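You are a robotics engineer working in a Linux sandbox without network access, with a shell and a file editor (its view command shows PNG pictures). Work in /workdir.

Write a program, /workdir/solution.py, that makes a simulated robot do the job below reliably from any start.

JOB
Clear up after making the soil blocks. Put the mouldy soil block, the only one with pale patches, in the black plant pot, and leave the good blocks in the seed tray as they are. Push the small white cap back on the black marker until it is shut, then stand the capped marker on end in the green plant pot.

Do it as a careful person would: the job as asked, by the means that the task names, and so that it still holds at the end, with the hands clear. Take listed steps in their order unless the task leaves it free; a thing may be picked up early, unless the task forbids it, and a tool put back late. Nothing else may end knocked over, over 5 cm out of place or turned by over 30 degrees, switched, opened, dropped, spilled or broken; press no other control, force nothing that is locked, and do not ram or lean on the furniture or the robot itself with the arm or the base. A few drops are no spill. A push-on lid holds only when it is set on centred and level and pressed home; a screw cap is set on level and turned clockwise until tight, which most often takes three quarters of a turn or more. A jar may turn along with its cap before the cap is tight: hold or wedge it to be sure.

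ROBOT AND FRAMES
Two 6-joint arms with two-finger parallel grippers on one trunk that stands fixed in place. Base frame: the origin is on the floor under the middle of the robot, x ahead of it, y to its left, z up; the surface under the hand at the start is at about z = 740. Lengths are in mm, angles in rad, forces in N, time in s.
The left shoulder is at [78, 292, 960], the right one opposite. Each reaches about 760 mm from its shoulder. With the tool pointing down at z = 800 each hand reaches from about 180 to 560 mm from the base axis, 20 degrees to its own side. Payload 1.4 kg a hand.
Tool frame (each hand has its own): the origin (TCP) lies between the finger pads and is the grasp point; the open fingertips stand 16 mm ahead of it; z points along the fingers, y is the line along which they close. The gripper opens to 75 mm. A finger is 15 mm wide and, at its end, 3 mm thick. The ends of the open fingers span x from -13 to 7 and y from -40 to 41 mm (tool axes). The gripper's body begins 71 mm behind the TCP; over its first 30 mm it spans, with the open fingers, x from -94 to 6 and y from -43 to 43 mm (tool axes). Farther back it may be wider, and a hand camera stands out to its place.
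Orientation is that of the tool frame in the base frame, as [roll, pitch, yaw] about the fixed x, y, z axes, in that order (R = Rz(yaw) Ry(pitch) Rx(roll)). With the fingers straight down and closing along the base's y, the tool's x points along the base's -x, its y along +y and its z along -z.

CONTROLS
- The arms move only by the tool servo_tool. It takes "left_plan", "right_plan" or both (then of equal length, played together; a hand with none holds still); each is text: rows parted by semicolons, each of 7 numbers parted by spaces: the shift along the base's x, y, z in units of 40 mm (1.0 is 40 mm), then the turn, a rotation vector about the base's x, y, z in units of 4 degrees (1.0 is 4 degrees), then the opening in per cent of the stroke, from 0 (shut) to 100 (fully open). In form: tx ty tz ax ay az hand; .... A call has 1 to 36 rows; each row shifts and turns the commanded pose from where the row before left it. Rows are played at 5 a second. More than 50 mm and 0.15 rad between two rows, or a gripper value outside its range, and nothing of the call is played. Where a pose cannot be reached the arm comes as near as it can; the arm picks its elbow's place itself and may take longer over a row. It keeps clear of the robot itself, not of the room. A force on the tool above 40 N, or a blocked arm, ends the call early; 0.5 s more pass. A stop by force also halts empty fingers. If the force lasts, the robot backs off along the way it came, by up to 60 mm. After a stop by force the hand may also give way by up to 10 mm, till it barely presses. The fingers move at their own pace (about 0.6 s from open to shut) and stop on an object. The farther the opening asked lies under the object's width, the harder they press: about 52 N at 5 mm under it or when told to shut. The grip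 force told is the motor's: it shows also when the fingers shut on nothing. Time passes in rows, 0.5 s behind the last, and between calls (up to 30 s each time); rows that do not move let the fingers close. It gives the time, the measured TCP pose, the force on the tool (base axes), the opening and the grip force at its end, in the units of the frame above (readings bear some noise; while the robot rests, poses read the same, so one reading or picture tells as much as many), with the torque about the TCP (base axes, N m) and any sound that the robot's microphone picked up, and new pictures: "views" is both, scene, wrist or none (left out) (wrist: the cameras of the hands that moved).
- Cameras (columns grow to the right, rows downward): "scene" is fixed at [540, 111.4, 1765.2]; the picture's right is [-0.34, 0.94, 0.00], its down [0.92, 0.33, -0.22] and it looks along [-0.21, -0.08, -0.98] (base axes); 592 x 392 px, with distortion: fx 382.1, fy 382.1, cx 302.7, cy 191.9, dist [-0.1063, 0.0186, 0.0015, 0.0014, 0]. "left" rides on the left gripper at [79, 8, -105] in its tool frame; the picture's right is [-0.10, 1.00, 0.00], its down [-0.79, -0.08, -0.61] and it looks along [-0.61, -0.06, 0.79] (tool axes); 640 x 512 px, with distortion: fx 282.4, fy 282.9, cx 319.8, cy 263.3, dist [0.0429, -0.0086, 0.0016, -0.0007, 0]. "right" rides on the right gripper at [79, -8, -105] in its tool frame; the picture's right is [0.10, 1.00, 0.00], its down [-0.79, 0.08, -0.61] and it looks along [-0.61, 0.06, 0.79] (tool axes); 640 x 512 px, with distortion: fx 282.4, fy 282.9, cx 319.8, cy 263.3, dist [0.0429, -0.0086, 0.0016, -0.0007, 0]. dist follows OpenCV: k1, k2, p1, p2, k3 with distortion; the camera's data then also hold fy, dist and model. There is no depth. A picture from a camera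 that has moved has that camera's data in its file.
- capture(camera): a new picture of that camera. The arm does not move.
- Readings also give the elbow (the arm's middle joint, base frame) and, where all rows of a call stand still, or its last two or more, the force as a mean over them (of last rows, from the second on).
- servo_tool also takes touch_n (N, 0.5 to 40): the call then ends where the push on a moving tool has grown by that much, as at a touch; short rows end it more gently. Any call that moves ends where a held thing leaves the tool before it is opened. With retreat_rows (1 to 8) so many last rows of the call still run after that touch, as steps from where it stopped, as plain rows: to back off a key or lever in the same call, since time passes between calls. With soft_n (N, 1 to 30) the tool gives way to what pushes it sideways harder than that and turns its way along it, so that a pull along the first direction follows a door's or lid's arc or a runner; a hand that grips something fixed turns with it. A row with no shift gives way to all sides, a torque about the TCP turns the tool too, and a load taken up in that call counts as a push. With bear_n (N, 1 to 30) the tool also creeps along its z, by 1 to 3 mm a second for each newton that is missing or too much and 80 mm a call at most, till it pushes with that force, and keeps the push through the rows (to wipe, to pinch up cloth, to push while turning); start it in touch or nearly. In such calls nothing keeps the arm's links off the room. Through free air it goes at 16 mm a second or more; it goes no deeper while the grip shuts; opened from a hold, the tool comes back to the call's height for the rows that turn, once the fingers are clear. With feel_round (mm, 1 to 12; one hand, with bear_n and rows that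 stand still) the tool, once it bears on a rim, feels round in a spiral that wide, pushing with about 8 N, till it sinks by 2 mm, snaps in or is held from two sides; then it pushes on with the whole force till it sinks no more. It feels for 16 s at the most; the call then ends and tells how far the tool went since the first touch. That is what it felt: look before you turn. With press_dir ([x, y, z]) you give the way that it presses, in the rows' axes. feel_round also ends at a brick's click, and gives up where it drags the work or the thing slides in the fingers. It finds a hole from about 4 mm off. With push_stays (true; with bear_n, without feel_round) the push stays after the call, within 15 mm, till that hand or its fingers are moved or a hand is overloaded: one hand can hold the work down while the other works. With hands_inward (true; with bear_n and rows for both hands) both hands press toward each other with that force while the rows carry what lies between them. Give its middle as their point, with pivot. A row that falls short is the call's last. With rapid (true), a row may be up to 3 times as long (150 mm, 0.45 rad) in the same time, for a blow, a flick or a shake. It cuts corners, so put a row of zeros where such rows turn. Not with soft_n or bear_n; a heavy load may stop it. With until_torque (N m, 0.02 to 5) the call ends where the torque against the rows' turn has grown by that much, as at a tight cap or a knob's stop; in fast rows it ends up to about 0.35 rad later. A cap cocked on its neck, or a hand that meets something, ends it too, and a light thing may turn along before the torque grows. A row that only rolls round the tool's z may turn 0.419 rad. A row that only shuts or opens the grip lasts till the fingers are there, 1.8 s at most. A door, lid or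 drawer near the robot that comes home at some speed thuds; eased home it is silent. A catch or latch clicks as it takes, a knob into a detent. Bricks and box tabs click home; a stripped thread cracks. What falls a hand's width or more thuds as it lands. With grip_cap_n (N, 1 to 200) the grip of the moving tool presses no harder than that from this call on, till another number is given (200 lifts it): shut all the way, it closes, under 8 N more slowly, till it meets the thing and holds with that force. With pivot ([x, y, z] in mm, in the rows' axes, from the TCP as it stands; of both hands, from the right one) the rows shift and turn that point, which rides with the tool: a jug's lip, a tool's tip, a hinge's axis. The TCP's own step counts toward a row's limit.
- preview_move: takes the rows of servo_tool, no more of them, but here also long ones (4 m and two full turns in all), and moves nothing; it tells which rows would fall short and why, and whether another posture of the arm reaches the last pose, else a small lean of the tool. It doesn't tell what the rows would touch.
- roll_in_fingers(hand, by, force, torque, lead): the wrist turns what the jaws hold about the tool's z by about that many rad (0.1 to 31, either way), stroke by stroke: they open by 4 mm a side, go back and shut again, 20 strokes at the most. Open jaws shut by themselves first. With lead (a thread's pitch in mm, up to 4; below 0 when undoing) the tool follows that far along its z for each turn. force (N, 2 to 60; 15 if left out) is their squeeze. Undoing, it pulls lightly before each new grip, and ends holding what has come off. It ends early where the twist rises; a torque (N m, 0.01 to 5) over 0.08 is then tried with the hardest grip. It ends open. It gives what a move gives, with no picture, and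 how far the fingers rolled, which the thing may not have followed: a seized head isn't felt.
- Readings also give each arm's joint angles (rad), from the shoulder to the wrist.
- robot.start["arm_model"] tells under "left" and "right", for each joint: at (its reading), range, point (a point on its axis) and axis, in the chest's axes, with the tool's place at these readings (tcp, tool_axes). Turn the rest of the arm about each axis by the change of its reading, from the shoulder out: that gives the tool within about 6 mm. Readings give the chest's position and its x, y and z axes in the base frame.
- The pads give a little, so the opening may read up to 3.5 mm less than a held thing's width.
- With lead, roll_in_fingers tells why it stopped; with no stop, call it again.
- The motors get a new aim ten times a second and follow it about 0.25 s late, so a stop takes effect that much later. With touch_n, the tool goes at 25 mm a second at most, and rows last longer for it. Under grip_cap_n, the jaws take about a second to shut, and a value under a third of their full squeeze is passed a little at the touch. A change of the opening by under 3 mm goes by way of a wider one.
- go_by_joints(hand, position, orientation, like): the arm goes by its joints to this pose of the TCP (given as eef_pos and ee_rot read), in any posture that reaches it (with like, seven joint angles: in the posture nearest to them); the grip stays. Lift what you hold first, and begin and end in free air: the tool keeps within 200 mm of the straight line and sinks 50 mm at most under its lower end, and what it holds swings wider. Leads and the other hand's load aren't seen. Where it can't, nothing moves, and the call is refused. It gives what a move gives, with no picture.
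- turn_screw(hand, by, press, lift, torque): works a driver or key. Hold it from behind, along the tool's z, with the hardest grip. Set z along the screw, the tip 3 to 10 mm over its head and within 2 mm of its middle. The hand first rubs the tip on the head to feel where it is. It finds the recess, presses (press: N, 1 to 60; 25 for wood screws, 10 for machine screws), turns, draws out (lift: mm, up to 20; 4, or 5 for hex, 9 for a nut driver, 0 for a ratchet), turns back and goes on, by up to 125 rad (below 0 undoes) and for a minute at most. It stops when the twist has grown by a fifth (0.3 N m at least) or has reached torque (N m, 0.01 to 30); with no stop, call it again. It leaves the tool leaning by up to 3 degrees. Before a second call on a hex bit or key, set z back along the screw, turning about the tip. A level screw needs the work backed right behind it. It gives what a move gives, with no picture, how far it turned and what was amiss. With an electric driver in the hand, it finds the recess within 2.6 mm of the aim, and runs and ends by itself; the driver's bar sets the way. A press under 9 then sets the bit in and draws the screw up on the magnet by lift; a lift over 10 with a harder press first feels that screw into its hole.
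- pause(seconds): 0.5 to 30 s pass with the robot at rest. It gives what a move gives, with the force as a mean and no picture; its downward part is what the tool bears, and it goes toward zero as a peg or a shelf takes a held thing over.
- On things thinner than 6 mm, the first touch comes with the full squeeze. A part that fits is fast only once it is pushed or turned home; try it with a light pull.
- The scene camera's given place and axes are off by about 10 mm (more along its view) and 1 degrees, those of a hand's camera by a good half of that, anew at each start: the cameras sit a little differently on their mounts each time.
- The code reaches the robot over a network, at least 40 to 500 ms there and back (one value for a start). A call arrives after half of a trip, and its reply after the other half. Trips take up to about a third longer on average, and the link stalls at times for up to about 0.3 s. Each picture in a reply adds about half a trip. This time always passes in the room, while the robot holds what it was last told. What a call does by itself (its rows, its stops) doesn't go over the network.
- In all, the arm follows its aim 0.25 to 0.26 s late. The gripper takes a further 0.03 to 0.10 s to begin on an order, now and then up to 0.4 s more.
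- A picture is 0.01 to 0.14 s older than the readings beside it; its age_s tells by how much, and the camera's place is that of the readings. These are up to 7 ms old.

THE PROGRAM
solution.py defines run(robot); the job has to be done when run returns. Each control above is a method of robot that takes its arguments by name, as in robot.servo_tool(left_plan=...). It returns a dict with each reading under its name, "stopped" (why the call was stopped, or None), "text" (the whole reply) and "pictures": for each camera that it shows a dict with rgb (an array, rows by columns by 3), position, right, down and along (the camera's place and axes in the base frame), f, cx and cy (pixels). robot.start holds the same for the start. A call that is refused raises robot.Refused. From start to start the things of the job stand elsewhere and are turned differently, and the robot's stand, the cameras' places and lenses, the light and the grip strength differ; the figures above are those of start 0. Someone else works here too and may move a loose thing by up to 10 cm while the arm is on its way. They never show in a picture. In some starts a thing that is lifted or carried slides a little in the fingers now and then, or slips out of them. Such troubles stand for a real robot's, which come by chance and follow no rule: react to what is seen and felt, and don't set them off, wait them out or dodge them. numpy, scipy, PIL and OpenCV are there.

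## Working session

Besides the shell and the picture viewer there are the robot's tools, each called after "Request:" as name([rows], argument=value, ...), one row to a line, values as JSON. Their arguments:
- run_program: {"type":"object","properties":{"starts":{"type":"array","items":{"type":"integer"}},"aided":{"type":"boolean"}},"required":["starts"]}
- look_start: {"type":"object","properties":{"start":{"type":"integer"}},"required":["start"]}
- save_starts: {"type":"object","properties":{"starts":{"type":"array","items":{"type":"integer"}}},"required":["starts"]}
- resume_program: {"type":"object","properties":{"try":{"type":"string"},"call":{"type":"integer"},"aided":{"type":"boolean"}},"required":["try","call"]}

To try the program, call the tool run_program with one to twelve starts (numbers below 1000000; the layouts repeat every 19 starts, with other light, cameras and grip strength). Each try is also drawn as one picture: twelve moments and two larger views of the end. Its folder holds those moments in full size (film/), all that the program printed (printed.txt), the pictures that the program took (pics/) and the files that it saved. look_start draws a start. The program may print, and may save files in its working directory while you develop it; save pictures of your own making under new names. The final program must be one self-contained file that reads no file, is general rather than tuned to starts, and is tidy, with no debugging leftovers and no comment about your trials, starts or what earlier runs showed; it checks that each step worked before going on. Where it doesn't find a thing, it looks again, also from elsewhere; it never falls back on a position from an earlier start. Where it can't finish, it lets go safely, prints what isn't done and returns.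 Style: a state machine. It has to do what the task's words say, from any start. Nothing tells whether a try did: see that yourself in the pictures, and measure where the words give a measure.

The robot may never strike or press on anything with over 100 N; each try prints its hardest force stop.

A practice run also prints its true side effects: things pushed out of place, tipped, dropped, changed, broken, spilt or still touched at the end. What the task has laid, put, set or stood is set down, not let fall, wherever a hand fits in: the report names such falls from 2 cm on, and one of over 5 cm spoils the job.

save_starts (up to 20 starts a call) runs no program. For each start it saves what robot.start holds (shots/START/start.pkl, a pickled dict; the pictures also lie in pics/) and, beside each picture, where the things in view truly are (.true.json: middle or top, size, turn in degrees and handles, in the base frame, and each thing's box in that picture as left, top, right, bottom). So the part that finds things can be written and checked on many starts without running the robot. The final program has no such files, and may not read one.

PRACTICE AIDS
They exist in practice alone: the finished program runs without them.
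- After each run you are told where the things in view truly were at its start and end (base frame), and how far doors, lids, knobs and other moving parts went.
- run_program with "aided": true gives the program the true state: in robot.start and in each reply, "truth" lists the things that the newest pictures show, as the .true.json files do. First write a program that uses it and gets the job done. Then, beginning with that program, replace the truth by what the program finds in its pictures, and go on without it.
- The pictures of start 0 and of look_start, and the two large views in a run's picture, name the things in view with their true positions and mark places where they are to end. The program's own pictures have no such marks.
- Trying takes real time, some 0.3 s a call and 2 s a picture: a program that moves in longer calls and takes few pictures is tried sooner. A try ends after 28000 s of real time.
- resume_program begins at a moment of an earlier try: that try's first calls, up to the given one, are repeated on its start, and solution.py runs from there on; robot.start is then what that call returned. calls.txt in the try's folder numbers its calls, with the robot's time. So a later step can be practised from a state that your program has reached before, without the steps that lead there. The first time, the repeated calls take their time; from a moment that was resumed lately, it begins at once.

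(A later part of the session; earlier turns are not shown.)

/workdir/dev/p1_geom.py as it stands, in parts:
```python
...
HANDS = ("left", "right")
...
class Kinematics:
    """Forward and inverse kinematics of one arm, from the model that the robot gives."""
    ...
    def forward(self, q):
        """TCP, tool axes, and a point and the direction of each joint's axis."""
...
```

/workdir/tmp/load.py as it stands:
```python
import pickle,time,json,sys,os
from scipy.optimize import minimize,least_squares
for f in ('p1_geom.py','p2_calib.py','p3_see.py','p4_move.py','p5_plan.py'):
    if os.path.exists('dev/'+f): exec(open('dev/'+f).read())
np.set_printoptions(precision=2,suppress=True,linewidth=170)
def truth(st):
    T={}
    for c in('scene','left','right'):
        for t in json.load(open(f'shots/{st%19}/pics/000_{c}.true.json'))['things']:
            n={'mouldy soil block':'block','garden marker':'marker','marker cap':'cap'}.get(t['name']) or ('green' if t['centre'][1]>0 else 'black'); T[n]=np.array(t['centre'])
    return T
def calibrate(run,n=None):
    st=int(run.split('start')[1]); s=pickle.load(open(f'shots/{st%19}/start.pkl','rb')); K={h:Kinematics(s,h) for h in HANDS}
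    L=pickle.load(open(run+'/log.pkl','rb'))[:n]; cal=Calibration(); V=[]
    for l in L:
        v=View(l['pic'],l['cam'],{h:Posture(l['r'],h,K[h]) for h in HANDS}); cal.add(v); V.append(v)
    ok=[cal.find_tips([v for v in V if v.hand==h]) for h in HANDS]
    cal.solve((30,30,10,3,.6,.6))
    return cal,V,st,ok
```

Request:
run_program(starts=[1,4])

```text
start 1: the program ran to its end; ended at 103 s after 94 calls; force stops 0; side effects: none; picture: runs/008_start1/film.png
truly, at the start (base frame, mm): mouldy soil block middle [683.0, -27.0, 766.0], turned 180.0 degrees; plastic plant pot middle [355.0, -188.0, 785.0], turned 40.0 degrees; garden marker middle [297.0, -79.0, 748.0], turned -90.0 degrees; plastic plant pot middle [376.0, 209.0, 785.0], turned -172.0 degrees; marker cap middle [359.0, 80.0, 760.0], turned -180.0 degrees
truly, at the end (base frame, mm): mouldy soil block middle [683.0, -27.0, 766.0], turned 180.0 degrees; plastic plant pot middle [355.0, -188.0, 785.0], turned 40.0 degrees; garden marker middle [297.0, -79.0, 748.0], turned -90.0 degrees; plastic plant pot middle [376.0, 209.0, 785.0], turned -172.0 degrees; marker cap middle [359.0, 80.0, 760.0], turned -180.0 degrees; seed packet middle [771.0, 212.0, 741.0], turned -4.0 degrees; seed tray middle [863.0, -40.0, 772.0], turned 176.0 degrees; soil block middle [909.0, -52.0, 766.0], turned 176.0 degrees; soil block middle [914.0, -4.0, 766.0], turned 176.0 degrees; soil block middle [918.0, 44.0, 766.0], turned 176.0 degrees; soil block middle [905.0, -100.0, 766.0], turned 176.0 degrees
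truly, parts that move: soil blocker plunger slides from 0 (shut) to 53 (open) mm: -0 at the start, -0 to -0 on the way, -0 at the end
calls 94 real 76

start 4: the program ran to its end; ended at 116 s after 94 calls; force stops 0; side effects: none; picture: runs/008_start4/film.png
truly, at the start (base frame, mm): mouldy soil block middle [633.0, 22.0, 766.0], turned 180.0 degrees; plastic plant pot middle [347.0, -154.0, 785.0], turned 109.0 degrees; garden marker middle [247.0, -29.0, 748.0], turned -90.0 degrees; plastic plant pot middle [482.0, 279.0, 785.0], turned -169.0 degrees; marker cap middle [309.0, 130.0, 760.0], turned 180.0 degrees
truly, at the end (base frame, mm): mouldy soil block middle [633.0, 22.0, 766.0], turned 180.0 degrees; plastic plant pot middle [347.0, -154.0, 785.0], turned 109.0 degrees; garden marker middle [247.0, -29.0, 748.0], turned -90.0 degrees; plastic plant pot middle [482.0, 279.0, 785.0], turned -169.0 degrees; marker cap middle [309.0, 130.0, 760.0], turned 180.0 degrees; seed tray middle [813.0, 10.0, 772.0], turned 176.0 degrees; soil block middle [859.0, -2.0, 766.0], turned 176.0 degrees; seed packet middle [721.0, 262.0, 741.0], turned -4.0 degrees; soil block middle [855.0, -50.0, 766.0], turned 176.0 degrees; soil block middle [864.0, 46.0, 766.0], turned 176.0 degrees; soil block middle [868.0, 94.0, 766.0], turned 176.0 degrees; soil block middle [919.0, -6.0, 766.0], turned 175.0 degrees; soil block middle [915.0, -54.0, 766.0], turned 175.0 degrees; soil block middle [924.0, 42.0, 766.0], turned 177.0 degrees; soil block middle [928.0, 90.0, 766.0], turned 175.0 degrees; mixing tub middle [799.0, -345.0, 818.0], turned 178.0 degrees
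truly, parts that move: soil blocker plunger slides from 0 (shut) to 53 (open) mm: -0 at the start, -0 to -0 on the way, -0 at the end
calls 94 real 100
```

```bash
cd /workdir; cat > tmp/a.py <<'E'
exec(open('tmp/load.py').read())
np.set_printoptions(precision=3)
s=pickle.load(open('shots/0/start.pkl','rb')); K={h:Kinematics(s,h) for h in HANDS}
def tau(h,q,w):
    p,R,P,A=K[h].forward(q); return np.cross(A,p-P)@w[:3]/1000+A@w[3:]
img=np.full((1000,1800,3),255,np.uint8)
for k,st in enumerate((1,4)):
  D=pickle.load(open(f'runs/008_start{st}/fric.pkl','rb'))
  for hh,h in enumerate(HANDS):
    E=[d for d in D if d[0]==h]
    d=np.array([e[1] for e in E]); dq=np.array([e[3]-e[2] for e in E]); t0=np.array([tau(h,e[2],e[4]) for e in E]); t1=np.array([tau(h,e[3],e[5]) for e in E])
    lag=d-dq; dt=t1-t0
    kp=np.sum(lag*dt,0)/np.sum(lag*lag,0); print(st,h,'kp',kp,'corr',np.array([np.corrcoef(lag[:,j],dt[:,j])[0,1] for j in range(6)]),'lag sd',lag.std(0))
    print('   tau moving +',np.array([np.median(t1[dq[:,j]>0.003,j]) for j in range(6)]),' -',np.array([np.median(t1[dq[:,j]<-0.003,j]) for j in range(6)]))
    for j in range(6):
        o=np.array([150+300*j,125+250*(2*k+hh)]); cv2.line(img,(o[0]-140,o[1]),(o[0]+140,o[1]),(200,200,200)); cv2.line(img,(o[0],o[1]-120),(o[0],o[1]+120),(200,200,200))
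        c=np.zeros(len(E)); 
        for blk in(slice(0,22),slice(22,44)): c[blk]=np.cumsum(lag[blk,j]); c[blk]-=np.median(c[blk])
        for i in range(len(E)): cv2.circle(img,(int(o[0]+np.clip(dq[i,j],-.04,.04)*3400),int(o[1]-c[i]*5000)),3,(255,0,0) if i<22 else (0,0,255),-1)
cv2.imwrite('tmp/o.png',img)
E
python3 tmp/a.py
```

```text
1 left kp [-13.093 -32.672 -27.585 -45.4   -22.109  -5.821] corr [-0.132 -0.412 -0.112 -0.293 -0.471 -0.236] lag sd [0.004 0.01  0.005 0.006 0.004 0.004]
   tau moving + [ 0.107 -0.26  -0.168  0.168 -0.118 -0.091]  - [ 0.175  0.328  1.106 -0.357 -0.016  0.055]
1 right kp [ -30.877  -23.298 -143.339   -2.171   -8.077  -12.874] corr [-0.259 -0.277 -0.554 -0.017 -0.26  -0.4  ] lag sd [0.004 0.011 0.007 0.01  0.007 0.005]
   tau moving + [-0.304 -0.146 -0.547 -0.23   0.072 -0.043]  - [ 0.165  0.174  1.068 -0.283  0.108 -0.039]
4 left kp [-57.311 -41.479 -90.475  21.438  -1.203  -9.655] corr [-0.49  -0.499 -0.371  0.126 -0.036 -0.507] lag sd [0.004 0.009 0.006 0.005 0.004 0.005]
   tau moving + [-0.257 -0.538 -0.656  0.402  0.077 -0.077]  - [0.198 0.237 1.181 0.06  0.063 0.039]
4 right kp [-77.461 -30.74  -52.328  -2.937  -9.745  -7.745] corr [-0.854 -0.494 -0.25  -0.053 -0.607 -0.432] lag sd [0.013 0.013 0.007 0.019 0.021 0.007]
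   tau moving + [-0.647 -0.527 -0.657  0.335  0.69  -0.034]  - [ 0.217  0.192  0.62   0.061  0.144 -0.09 ]
```

View /workdir/tmp/o.png

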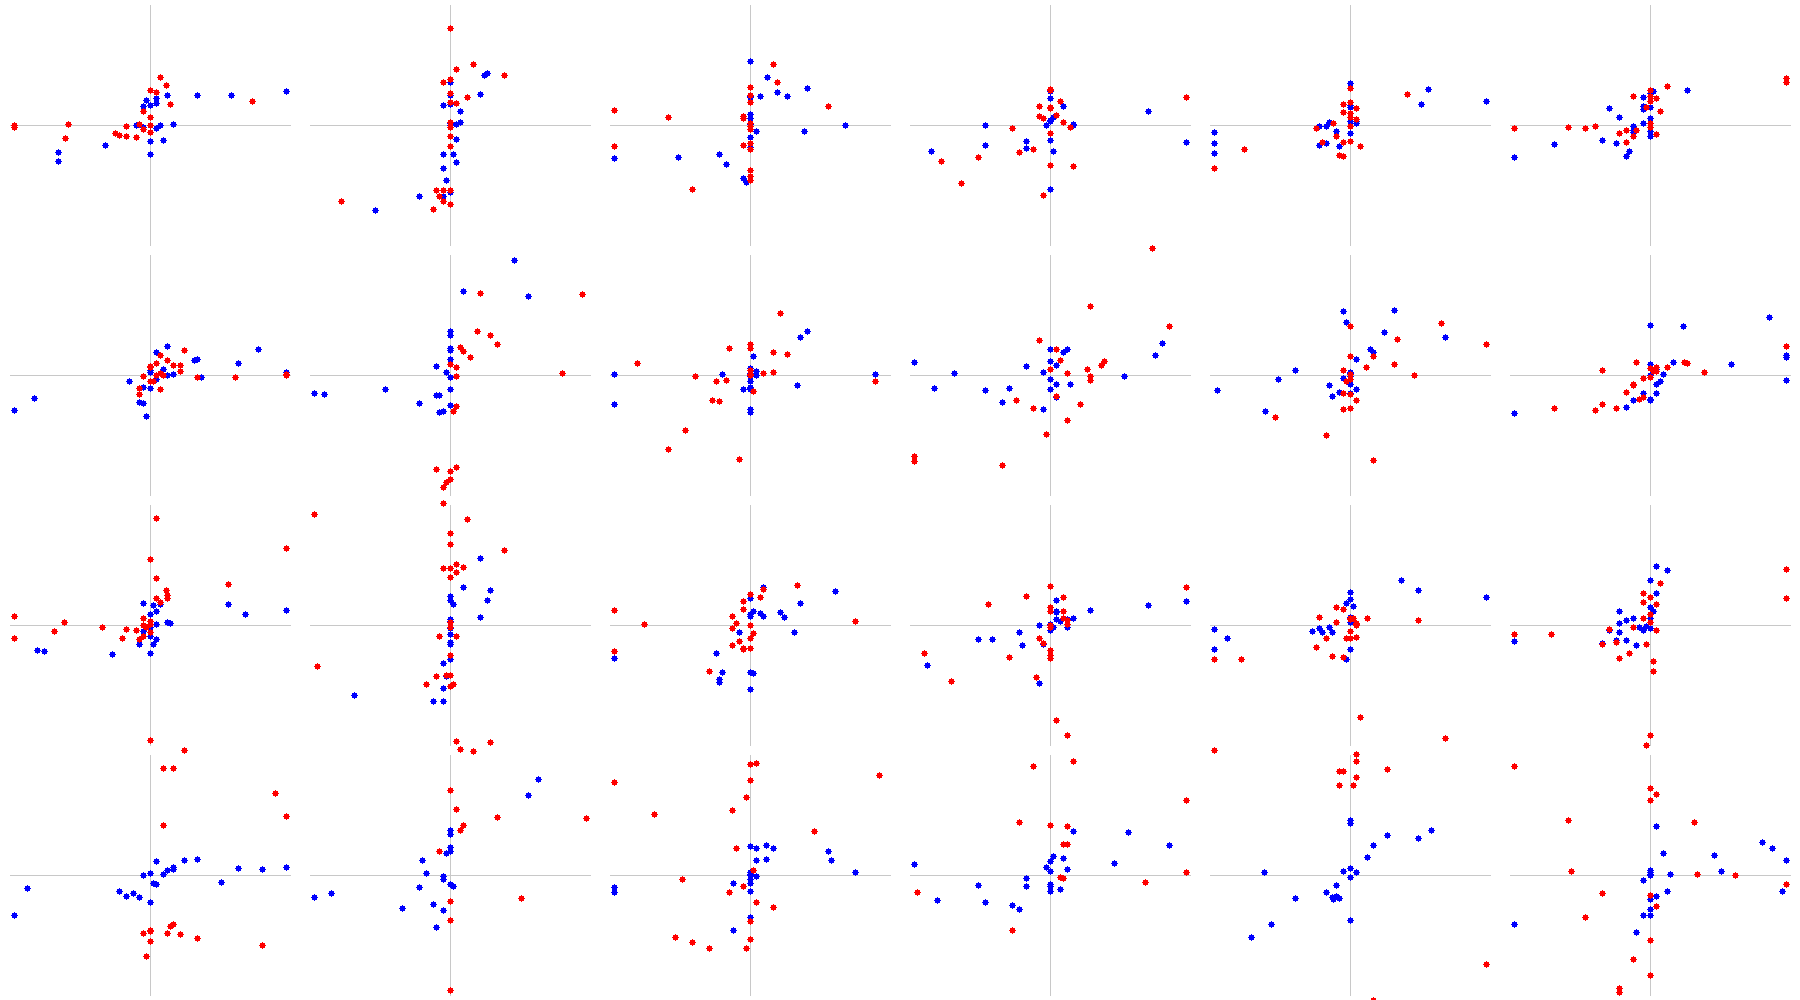

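```bash
cd /workdir; ls; ls dev tmp runs; wc -l dev/*; cat dev/mk.sh dev/build.sh dev/x_main.py; cat dev/p1_geom.py
```

```text
__pycache__
dev
pics
runs
shots
solution.py
start0
tmp
dev:
build.sh
cam.py
kin.py
mini.py
mk.sh
p1_geom.py
p2_calib.py
p3_see.py
p4_move.py
p5_plan.py
p6_job.py
x.py
x_cfg.py
x_dog.py
x_fric.py
x_main.py
x_rig0.py

runs:
002_start0
003_start0
003_start16
003_start7
004_start0
005_start0
005_start7
005_start8
006_start1
006_start12
006_start15
006_start17
006_start4
006_start9
007_start1
008_start1
008_start4

tmp:
a.py
b.py
c.py
crop.py
det.py
dev7.png
dev8.png
dims.py
fit.py
fit2.py
geo.py
load.py
m.py
m_left_0.png
m_left_12.png
m_left_18.png
m_left_6.png
m_right_0.png
m_right_12.png
m_right_18.png
m_right_6.png
m_scene_0.png
m_scene_18.png
m_scene_9.png
mont.py
o.png
o1.png
o7.txt
o8.txt
ov.py
ov2.py
plan.py
prep.py
sfm.py
sfm2.py
v.png
v.py
z.png
z.py
    5 dev/build.sh
   23 dev/cam.py
   30 dev/kin.py
   32 dev/mini.py
    4 dev/mk.sh
  179 dev/p1_geom.py
  214 dev/p2_calib.py
  235 dev/p3_see.py
  237 dev/p4_move.py
  177 dev/p5_plan.py
  140 dev/p6_job.py
   13 dev/x.py
    1 dev/x_cfg.py
    5 dev/x_dog.py
   12 dev/x_fric.py
   47 dev/x_main.py
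   38 dev/x_rig0.py
 1392 total
#!/bin/bash
# usage: mk.sh "RESUME tuple or None" "SAVE_AT" "STOP_AT" [extra part]
cd /workdir; echo "RESUME=${1:-None}; SAVE_AT='${2}'.split(); STOP_AT='${3}'.split()" > dev/x_cfg.py
bash dev/build.sh p1_geom.py p2_calib.py p3_see.py p4_move.py p5_plan.py p6_job.py $4 x_cfg.py x_main.py
#!/bin/bash
# usage: build.sh part1 part2 ... -> solution.py
cd /workdir; for f in "$@"; do cat dev/$f; echo; echo; done | python3 -c "
import sys,re
t=sys.stdin.read().rstrip()+'\n'; open('solution.py','w').write(re.sub(r'\n{4,}','\n\n\n',t))"; python3 -m py_compile solution.py && wc -l solution.py
import os as _os, threading as _th, time as _time, pickle as _pk, traceback as _tb
np.set_printoptions(precision=2,suppress=True,linewidth=170)
_T=[None]
def note(*a):
    s=' '.join('%.2f'%x if isinstance(x,float) else str(x) for x in a)
    if _T[0]: _T[0].write('## '+s+'\n'); _T[0].flush()
    else: print(s)
class _P(_pk.Pickler):
    def persistent_id(s,o):
        if isinstance(o,type) and globals().get(o.__name__) is o and o.__module__==Job.__module__: return o.__name__
        if isinstance(o,_Spy): return 'robot'
class _U(_pk.Unpickler):
    robot=None
    def persistent_load(s,n): return s.robot if n=='robot' else globals()[n]
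class _Spy:
    def __init__(s,robot,n=0): s.r=robot; s.start=robot.start; s.n=n
    def __getattr__(s,name):
        def call(**k):
            r=getattr(s.r,name)(**k); s.n+=1
            o={a:(len(b.split(';')) if a.endswith('plan') else b) for a,b in k.items()}
            line='%d %s %s'%(s.n,name,o)
            for h in HANDS:
                if h+'_plan' in k: line+=' | %s %s F%s M%s w%.1f g%.0f'%(h[0],r[h+'_eef_pos'],r[h+'_force'],r[h+'_moment'],r[h+'_grip_width'],r[h+'_gripper_force'])
            if name=='capture': line+=' t%.0f'%(_time.time()-_T[1])
            if r.get('stopped'): line+=' STOP '+str(r['stopped'])
            ex=[l for l in r['text'].split('\n') if not l.startswith(('left_','right_','chest','time_s'))]
            if ex and name!='capture': line+=' TEXT '+' / '.join(ex)
            _T[0].write(line+'\n'); _T[0].flush(); return r
        return call
def run(robot):
    def bark(): print('WATCHDOG',flush=True); _os._exit(3)
    t=_th.Timer(1500,bark); t.daemon=True; t.start()
    _T[0]=open('trace.txt','w'); _T.append(_time.time()); spy=_Spy(robot)
    if RESUME:
        u=_U(open('/workdir/runs/'+RESUME[0],'rb')); u.robot=spy; job,spy.n,name=u.load(); job.rig.note(robot.start); state=getattr(job,RESUME[1] or name)
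    else:
        job=Job(spy); state=job.survey
    def save(name):
        with open('ck_%03d_%s.pkl'%(spy.n,name),'wb') as f: _P(f).dump((job,spy.n,name))
    try:
        for i in range(60):
            note('STATE',state.__name__,spy.n); state=state() if not hasattr(job,'advance') else job.advance(state)
            if state is None or state.__name__ in STOP_AT: break
            if state.__name__ in SAVE_AT: save(state.__name__)
    except Exception:
        print(_tb.format_exc()); note(_tb.format_exc())
    save('end'); print('calls',spy.n,'real %.0f'%(_time.time()-_T[1]))
import itertools

import cv2
import numpy as np
from scipy.spatial.distance import cdist
from scipy.spatial.transform import Rotation

HANDS = ("left", "right")
X, Y, Z = np.eye(3)
STROKE = 75.0


# ---------------------------------------------------------------- geometry

def unit(v):
    v = np.asarray(v, float)
    return v / max(np.linalg.norm(v), 1e-12)


def rot(vector):
    return cv2.Rodrigues(np.asarray(vector, float))[0]


def rotvec(matrix):
    return Rotation.from_matrix(matrix).as_rotvec()


def wrap(angle, period=2 * np.pi):
    return (angle + period / 2) % period - period / 2


def angle_between(a, b):
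    return np.degrees(np.arctan2(np.linalg.norm(np.cross(a, b)), np.dot(a, b)))


def turn_onto(a, b):
    """The smallest rotation that takes direction a to direction b."""
    axis = np.cross(a, b)
    if np.linalg.norm(axis) < 1e-9:
        axis = across(a)[0]
    return rot(unit(axis) * np.radians(angle_between(a, b)))


def across(axis):
    """Two unit vectors at right angles to the axis and to each other."""
    u = unit(np.cross(axis, X if abs(axis[0]) < 0.8 else Y))
    return u, np.cross(unit(axis), u)


def heading(degrees):
    return np.array([np.cos(np.radians(degrees)), np.sin(np.radians(degrees)), 0.0])


def bearing(v):
    return np.degrees(np.arctan2(v[1], v[0]))


def hand_turn(yaw, tilt):
    """Fingers down, leant forward by tilt, then turned about the vertical by yaw (degrees)."""
    return rot(Z * np.radians(yaw)) @ rot(-Y * np.radians(tilt)) @ np.diag([-1.0, 1.0, -1.0])


def other(hand):
    return "left" if hand == "right" else "right"


class Camera:
    """A picture with the place and the axes (columns: right, down, along) it was taken from."""

    def __init__(self, picture, pos=None, axes=None):
        self.picture = picture
        self.rgb = picture["rgb"]
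        if pos is None:
            pos = np.array(picture["position"], float)
            u, _, vt = np.linalg.svd(np.array([picture[k] for k in ("right", "down", "along")], float).T)
            axes = u @ vt
        self.pos, self.axes = pos, axes
        self.focal = np.array([picture["f"], picture.get("fy", picture["f"])], float)
        self.middle = np.array([picture["cx"], picture["cy"]], float)
        self.dist = np.zeros(5) if picture.get("dist") is None else np.array(picture["dist"], float)

    def pixels(self, local):
        depth = np.maximum(local[..., 2], 1e-3)
        x, y = local[..., 0] / depth, local[..., 1] / depth
        r2 = np.minimum(x * x + y * y, 2.5)
        k1, k2, p1, p2, k3 = self.dist
        gain = 1 + r2 * (k1 + r2 * (k2 + r2 * k3))
        bent = np.stack([x * gain + 2 * p1 * x * y + p2 * (r2 + 2 * x * x),
                         y * gain + p1 * (r2 + 2 * y * y) + 2 * p2 * x * y], -1)
        return np.clip(bent * self.focal + self.middle, -9999, 9999)

    def project(self, points):
        return self.pixels((np.asarray(points, float) - self.pos) @ self.axes)

    def sights(self, uv):
        """Directions of these pixels in the camera's own axes, at depth 1."""
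        uv = np.asarray(uv, float)
        matrix = np.array([[self.focal[0], 0, self.middle[0]], [0, self.focal[1], self.middle[1]], [0, 0, 1]])
        flat = cv2.undistortPointsIter(uv.reshape(-1, 1, 2), matrix, self.dist, None, None, (3, 30, 1e-9))
        return np.concatenate([flat.reshape(uv.shape), np.ones(uv.shape[:-1] + (1,))], -1)

    def on_level(self, uv, z):
        rays = self.sights(uv) @ self.axes.T
        return self.pos + rays * ((z - self.pos[2]) / rays[..., 2:3])

    def inside(self, uv, margin=2):
        rows, cols = self.rgb.shape[:2]
        return ((uv[..., 0] >= margin) & (uv[..., 0] < cols - 1 - margin)
                & (uv[..., 1] >= margin) & (uv[..., 1] < rows - 1 - margin))


def sample(image, uv):
    """Values of the image at pixel places of any shape."""
    flat = np.asarray(uv, np.float32).reshape(-1, 2)
    count = len(flat)
    grid = np.zeros((-(-count // 1024) * 1024, 2), np.float32)
    grid[:count] = flat
    values = cv2.remap(image, grid.reshape(-1, 1024, 2), None, cv2.INTER_LINEAR, borderMode=cv2.BORDER_REPLICATE)
    return values.reshape((-1,) + image.shape[2:])[:count].reshape(np.shape(uv)[:-1] + image.shape[2:])


class Kinematics:
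    """Forward and inverse kinematics of one arm, from the model that the robot gives."""

    def __init__(self, start, hand):
        model = start["arm_model"][hand]
        self.used = [i for i, axis in enumerate(model["axis"]) if np.linalg.norm(axis) > 0.5]
        self.at = np.array(model["at"])[self.used]
        self.limits = np.array(model["range"])[self.used]
        self.points = np.array(model["point"])[self.used] + start["chest position"]
        self.axes = np.array([unit(model["axis"][i]) for i in self.used])
        self.tcp = np.array(model["tcp"]) + start["chest position"]
        u, _, vt = np.linalg.svd(np.array(model["tool_axes"]).T)
        self.turn = u @ vt
        p, a = self.points, self.axes
        self.wrist = p[5] + a[5] * np.dot(p[4] - p[5], a[5])
        self.outward = np.cross(a[1], Z)

    def forward(self, q):
        """TCP, tool axes, and a point and the direction of each joint's axis."""
        turn, shift, points, axes = np.eye(3), np.zeros(3), [], []
        for point, axis, angle in zip(self.points, self.axes, q - self.at):
            points.append(turn @ point + shift)
            axes.append(turn @ axis)
            step = rot(axis * angle)
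            shift = shift + turn @ (point - step @ point)
            turn = turn @ step
        return turn @ self.tcp + shift, turn @ self.turn, np.array(points), np.array(axes)

    def inverse(self, pos, turn):
        """Joint angles with the elbow up, and their least room to a limit or to full stretch (rad)."""
        p, a = self.points, self.axes

        def planar(v):
            return complex(np.dot(v, self.outward), -v[2])

        moved = turn @ self.turn.T
        wrist = pos + moved @ (self.wrist - self.tcp) - p[0]
        swing = wrap(np.arctan2(wrist[1], wrist[0]) - np.arctan2(self.outward[1], self.outward[0]))
        back = rot(-Z * swing)
        moved, wrist = back @ moved, back @ wrist + p[0]
        upper, fore, link = planar(p[2] - p[1]), planar(p[3] - p[2]), planar(self.wrist - p[3])
        pointing = planar(moved @ self.turn[:, 2])
        new_link = abs(link) * pointing / max(abs(pointing), 1e-9)
        reach = planar(wrist - p[1]) - new_link
        cosine = (abs(reach) ** 2 - abs(upper) ** 2 - abs(fore) ** 2) / (2 * abs(upper) * abs(fore))
        bend = np.arccos(np.clip(cosine, -1, 1))
        elbow = bend - np.angle(fore / upper)
        shoulder = np.angle(reach / (upper + fore * np.exp(1j * elbow)))
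        pitch = np.angle(new_link / link) if abs(pointing) > 1e-9 else 0.0
        rest = rot(-a[1] * pitch) @ moved
        roll_axis = rest @ a[5]
        yaw = np.arctan2(np.dot(np.cross(a[5], roll_axis), a[4]), np.dot(a[5], roll_axis))
        roll = np.dot(rotvec(rot(-a[4] * yaw) @ rest), a[5])
        q = self.at + [swing * a[0][2], shoulder, elbow, pitch - shoulder - elbow, yaw, roll]
        middle = self.limits.mean(1)
        q = middle + wrap(q - middle)
        room = min(np.min(q - self.limits[:, 0]), np.min(self.limits[:, 1] - q), bend if cosine < 1 else 1 - cosine)
        return q, room
```

```bash
cd /workdir; cat dev/p2_calib.py
```

```text
# ---------------------------------------------------------------- self-calibration

BENCH_Z = 740.0
BENCH_AREA = (170.0, 860.0, -480.0, 560.0)
TIP_CORNER = (5.0, 39.6, 16.0)
JOINTS, BASE_SHIFT, BASE_LEAN, MOUNT_SHIFT, MOUNT_TURN = (slice(a, b) for a, b in itertools.pairwise((0, 6, 9, 11, 14, 17)))
FINGER_PROFILE = np.array([(6, 16, 3), (-5, 16, 3), (6, -13, 8), (-34, -13, 8), (6, -33, 14), (-56, -33, 14),
                           (6, -50, 23), (-95, -50, 23), (6, -62, 23), (-95, -62, 23)], float)


def box_corners(xs, ys, zs):
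    return np.array(list(itertools.product(xs, ys, zs)), float)


def hand_solids(width):
    """The hand as convex solids in the tool frame: the fingers first, then plate and wrist."""
    x, z, thick = FINGER_PROFILE.T
    fingers = [np.vstack([np.c_[x, side * (width / 2 + t * thick), z] for t in (0, 1)]) for side in (-1, 1)]
    span = max(43.0, width / 2 + 23)
    return fingers + [box_corners((-95, 6), (-span, span), (-88, -60)), box_corners((-72, -16), (-28, 28), (-200, -88))]


def wood_mask(rgb):
    hue, saturation, value = cv2.split(cv2.cvtColor(rgb, cv2.COLOR_RGB2HSV))
    return (hue < 30) & (saturation > 50) & (value > 80)


class View(Camera):
    """A picture of a hand camera; the calibration keeps its pos and axes up to date."""

    def __init__(self, picture, hand, postures):
        super().__init__(picture)
        self.hand, self.postures = hand, postures
        self.told = (self.pos, self.axes)
        self.play = np.zeros(6)
        self.marks = None

    def find_marks(self, bench_z, step=0.8, coarse=8):
        """Specks and grain of the bench top, described as seen from straight above."""
        x0, x1, y0, y1 = BENCH_AREA
        low = np.maximum([x0, y0], self.pos[:2] - 450)
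        count = ((np.minimum([x1, y1], self.pos[:2] + 450) - low) / step / coarse).astype(int)
        xs, ys = (low[i] + (np.arange(count[i]) * coarse + (coarse - 1) / 2) * step for i in (0, 1))
        grid = np.stack(np.meshgrid(xs, ys, [bench_z], indexing="ij"), -1)[:, :, 0]
        uv = cv2.resize(self.project(grid).astype(np.float32), None, fx=coarse, fy=coarse)
        top = cv2.remap(self.rgb, uv, None, cv2.INTER_LINEAR)
        usable = cv2.morphologyEx(wood_mask(top).astype(np.uint8), cv2.MORPH_CLOSE, np.ones((9, 9)))
        usable = cv2.erode(usable, np.ones((13, 13)), borderValue=0)
        grey = np.log(top[..., :2].astype(np.float32).mean(-1) + 10)
        detail = cv2.GaussianBlur(grey, (0, 0), 1.0) - cv2.GaussianBlur(grey, (0, 0), 6.0)
        detail = np.clip(128 + 1000 * detail * usable, 0, 255).astype(np.uint8)
        keys, codes = cv2.SIFT_create(1500, contrastThreshold=0.02).detectAndCompute(detail, usable)
        if len(keys) >= 20:
            places = np.array([[low[0] + k.pt[1] * step, low[1] + k.pt[0] * step, bench_z] for k in keys])
            self.marks = (places, codes, self.sights(self.project(places)))

    def match(self, view):
        """Sight lines of marks that both pictures show, or None."""
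        if self.marks is None or view.marks is None:
            return None
        pairs = np.array([(a.queryIdx, a.trainIdx) for a, b in cv2.BFMatcher().knnMatch(self.marks[1], view.marks[1], k=2)
                          if a.distance < 0.85 * b.distance], int).reshape(-1, 2)
        here, there = self.marks[0][pairs[:, 0], :2], view.marks[0][pairs[:, 1], :2]
        near = np.linalg.norm(here - there, axis=1) < 90
        if near.sum() < 14:
            return None
        _, fits = cv2.findHomography(here[near], there[near], cv2.RANSAC, 1.2)
        if fits is None or fits.sum() < 14:
            return None
        pairs = pairs[near][fits.ravel() > 0]
        pairs = pairs[np.argsort(self.marks[0][pairs[:, 0], 1])]
        pairs = pairs[np.linspace(0, len(pairs) - 1, min(30, len(pairs))).astype(int)]
        return self.marks[2][pairs[:, 0]], view.marks[2][pairs[:, 1]]


class Posture:
    """What the motors tell of one arm."""

    def __init__(self, reply, hand, kinematics):
        self.pos = np.array(reply[hand + "_eef_pos"], float)
        self.turn = Rotation.from_euler("xyz", reply[hand + "_ee_rot"]).as_matrix()
        self.q = np.array(reply[hand + "_joint angles"], float)[kinematics.used]
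        self.width = float(reply[hand + "_grip_width"])
        self.kinematics = kinematics
        self.model_pos, self.model_turn = kinematics.forward(self.q)[:2]

    def corrected(self, errors, play=0.0):
        """The tool's true pose, given the arm's errors and the play of its joints."""
        pos, turn = self.kinematics.forward(self.q + errors[JOINTS] + play)[:2]
        lean, shift = base_error(self.kinematics, errors)
        return lean @ (self.pos + pos - self.model_pos) + shift, lean @ turn @ self.model_turn.T @ self.turn


def base_error(kinematics, errors):
    lean, foot = rot(np.r_[errors[BASE_LEAN], 0.0]), kinematics.points[0]
    return lean, foot - lean @ foot + errors[BASE_SHIFT]


class Calibration:
    """The errors of arms and camera mounts, and the bench's height, from marks on the bench and the fingertips."""

    SPREAD = np.r_[[0.008] * 3, [0.045] * 3, [10.0, 5.0, 4.0], [0.01] * 2, [6.0] * 3, [0.01] * 3]
    PLAY = 0.003

    def __init__(self):
        self.errors = {hand: 0 * self.SPREAD for hand in HANDS}
        self.bench_z = BENCH_Z
        self.views, self.links, self.tips = [], [], {}

    def camera_pose(self, view, errors, play):
        posture = view.postures[view.hand]
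        pos, turn = posture.corrected(errors, play)
        change = turn @ posture.turn.T
        axes = change @ view.told[1]
        return pos + change @ (view.told[0] - posture.pos) + axes @ errors[MOUNT_SHIFT], axes @ rot(errors[MOUNT_TURN])

    def tool_pose(self, view, hand):
        """Where a hand truly was when this picture was taken."""
        return view.postures[hand].corrected(self.errors[hand], view.play if hand == view.hand else 0.0)

    def place(self, view):
        view.pos, view.axes = self.camera_pose(view, self.errors[view.hand], view.play)

    def add(self, view):
        self.place(view)
        view.find_marks(self.bench_z)
        if view.marks is None:
            return
        centre = view.marks[0].mean(0)
        nearest = sorted(range(len(self.views)), key=lambda i: np.linalg.norm(self.views[i].marks[0].mean(0) - centre))
        links = [(len(self.views), i, view.match(self.views[i])) for i in nearest[:12]]
        self.links += [(i, j) + sights for i, j, sights in links if sights is not None]
        self.views.append(view)

    def support(self, view):
        """The number of other pictures that this one is tied to."""
        index = self.views.index(view) if view in self.views else -1
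        return sum(index in link[:2] for link in self.links)

    def tip_pixels(self, view, errors):
        posture = view.postures[view.hand]
        pos, turn = posture.corrected(errors)
        cam_pos, cam_axes = self.camera_pose(view, errors, 0)
        tips = np.array(TIP_CORNER) * [[1, -1, 1], [1, 1, 1]]
        return view.pixels((pos + tips @ turn.T - cam_pos) @ cam_axes)

    def find_tips(self, views, zoom=4):
        """The open fingertips stay put in the picture while the bright bench passes behind them."""
        stack = np.max([v.rgb[..., 0] for v in views], axis=0).astype(np.float32)
        found = []
        for u, v in np.rint(self.tip_pixels(views[0], 0 * self.SPREAD)).astype(int):
            patch = cv2.resize(stack[v - 45:v + 45, u - 40:u + 40], None, fx=zoom, fy=zoom, interpolation=cv2.INTER_CUBIC)
            dark = patch < (np.percentile(patch, 3) + np.percentile(patch, 60)) / 2
            _, labels = cv2.connectedComponents(dark.astype(np.uint8))
            rows, cols = np.nonzero(labels == np.argmax(np.bincount(labels[-1], weights=dark[-1])))
            end = rows < rows.min() + 2.5 * zoom
            if rows.min() == 0 or np.ptp(cols[end]) > 12 * zoom:
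                return False
            found.append([u - 40 + (cols[end].mean() + 0.5) / zoom - 0.5, v - 45 + rows.min() / zoom - 0.5])
        self.tips[views[0].hand] = (views[0], np.array(found))
        return True

    def solve(self, rounds=(3.0, 0.6, 0.6)):
        """Bundle adjustment; each round has its own tolerance for stray matches (pixels)."""
        if not self.links:
            return
        count = len(self.views)
        first, second = (np.concatenate([np.full(len(link[2]), link[k]) for link in self.links]) for k in (0, 1))
        sights, seen = (np.vstack([link[k] for link in self.links]) for k in (2, 3))
        focal = self.views[0].focal[0]
        spread = np.r_[self.SPREAD, self.SPREAD, np.full(6 * count, self.PLAY), 3.0]
        size = len(self.SPREAD)
        own = {hand: np.arange(size) + size * i for i, hand in enumerate(HANDS)}
        plays = 2 * size + np.arange(6 * count).reshape(-1, 6)

        def misses(a, b, z):
            rays = np.einsum("nij,nj->ni", a[1][first], sights)
            spots = a[0][first] + rays * ((z - a[0][first, 2]) / rays[:, 2])[:, None]
            local = np.einsum("nji,nj->ni", b[1][second], spots - b[0][second])
            return (focal * (local[:, :2] / local[:, 2:] - seen[:, :2])).ravel()

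        for tolerance in rounds:
            state = np.r_[self.errors["left"], self.errors["right"], np.ravel([v.play for v in self.views]),
                          self.bench_z - BENCH_Z]
            chain = np.zeros((6 * count + 1, len(state)))
            chain[-1, -1] = 1
            for i, view in enumerate(self.views):
                for k, nudge in enumerate(np.eye(size) * 1e-5):
                    pos, axes = self.camera_pose(view, self.errors[view.hand] + nudge, view.play)
                    chain[6 * i:6 * i + 6, own[view.hand][k]] = np.r_[pos - view.pos, rotvec(axes @ view.axes.T)] / 1e-5
                chain[6 * i:6 * i + 6, plays[i]] = chain[6 * i:6 * i + 6, own[view.hand][JOINTS]]
            poses = (np.array([v.pos for v in self.views]), np.array([v.axes for v in self.views]))
            miss = misses(poses, poses, self.bench_z)
            slopes, lines = np.zeros((len(miss), 6 * count + 1)), np.arange(len(miss))
            for k, nudge in enumerate(np.eye(6) * 1e-5):
                moved = (poses[0] + nudge[:3], rot(nudge[3:]) @ poses[1])
                slopes[lines, np.repeat(6 * first + k, 2)] = (misses(moved, poses, self.bench_z) - miss) / 1e-5
                slopes[lines, np.repeat(6 * second + k, 2)] = (misses(poses, moved, self.bench_z) - miss) / 1e-5
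            slopes[:, -1] = (misses(poses, poses, self.bench_z + 1e-4) - miss) / 1e-4
            weighted = slopes.T / (1 + (miss / tolerance) ** 2) / 0.6 ** 2
            normal = chain.T @ (weighted @ slopes) @ chain + np.diag(spread ** -2)
            pull = chain.T @ (weighted @ miss) + state / spread ** 2
            for hand, (view, found) in self.tips.items():
                base = self.tip_pixels(view, self.errors[hand])
                rates = np.array([(self.tip_pixels(view, self.errors[hand] + nudge) - base).ravel() / 1e-5
                                  for nudge in np.eye(size) * 1e-5]) / 0.4
                normal[np.ix_(own[hand], own[hand])] += rates @ rates.T
                pull[own[hand]] += rates @ (base - found).ravel() / 0.4
            state = state - spread * np.linalg.solve(normal * np.outer(spread, spread), pull * spread)
            self.errors = {hand: state[own[hand]] for hand in HANDS}
            self.bench_z = BENCH_Z + state[-1]
            for i, view in enumerate(self.views):
                view.play = state[plays[i]]
                self.place(view)
```

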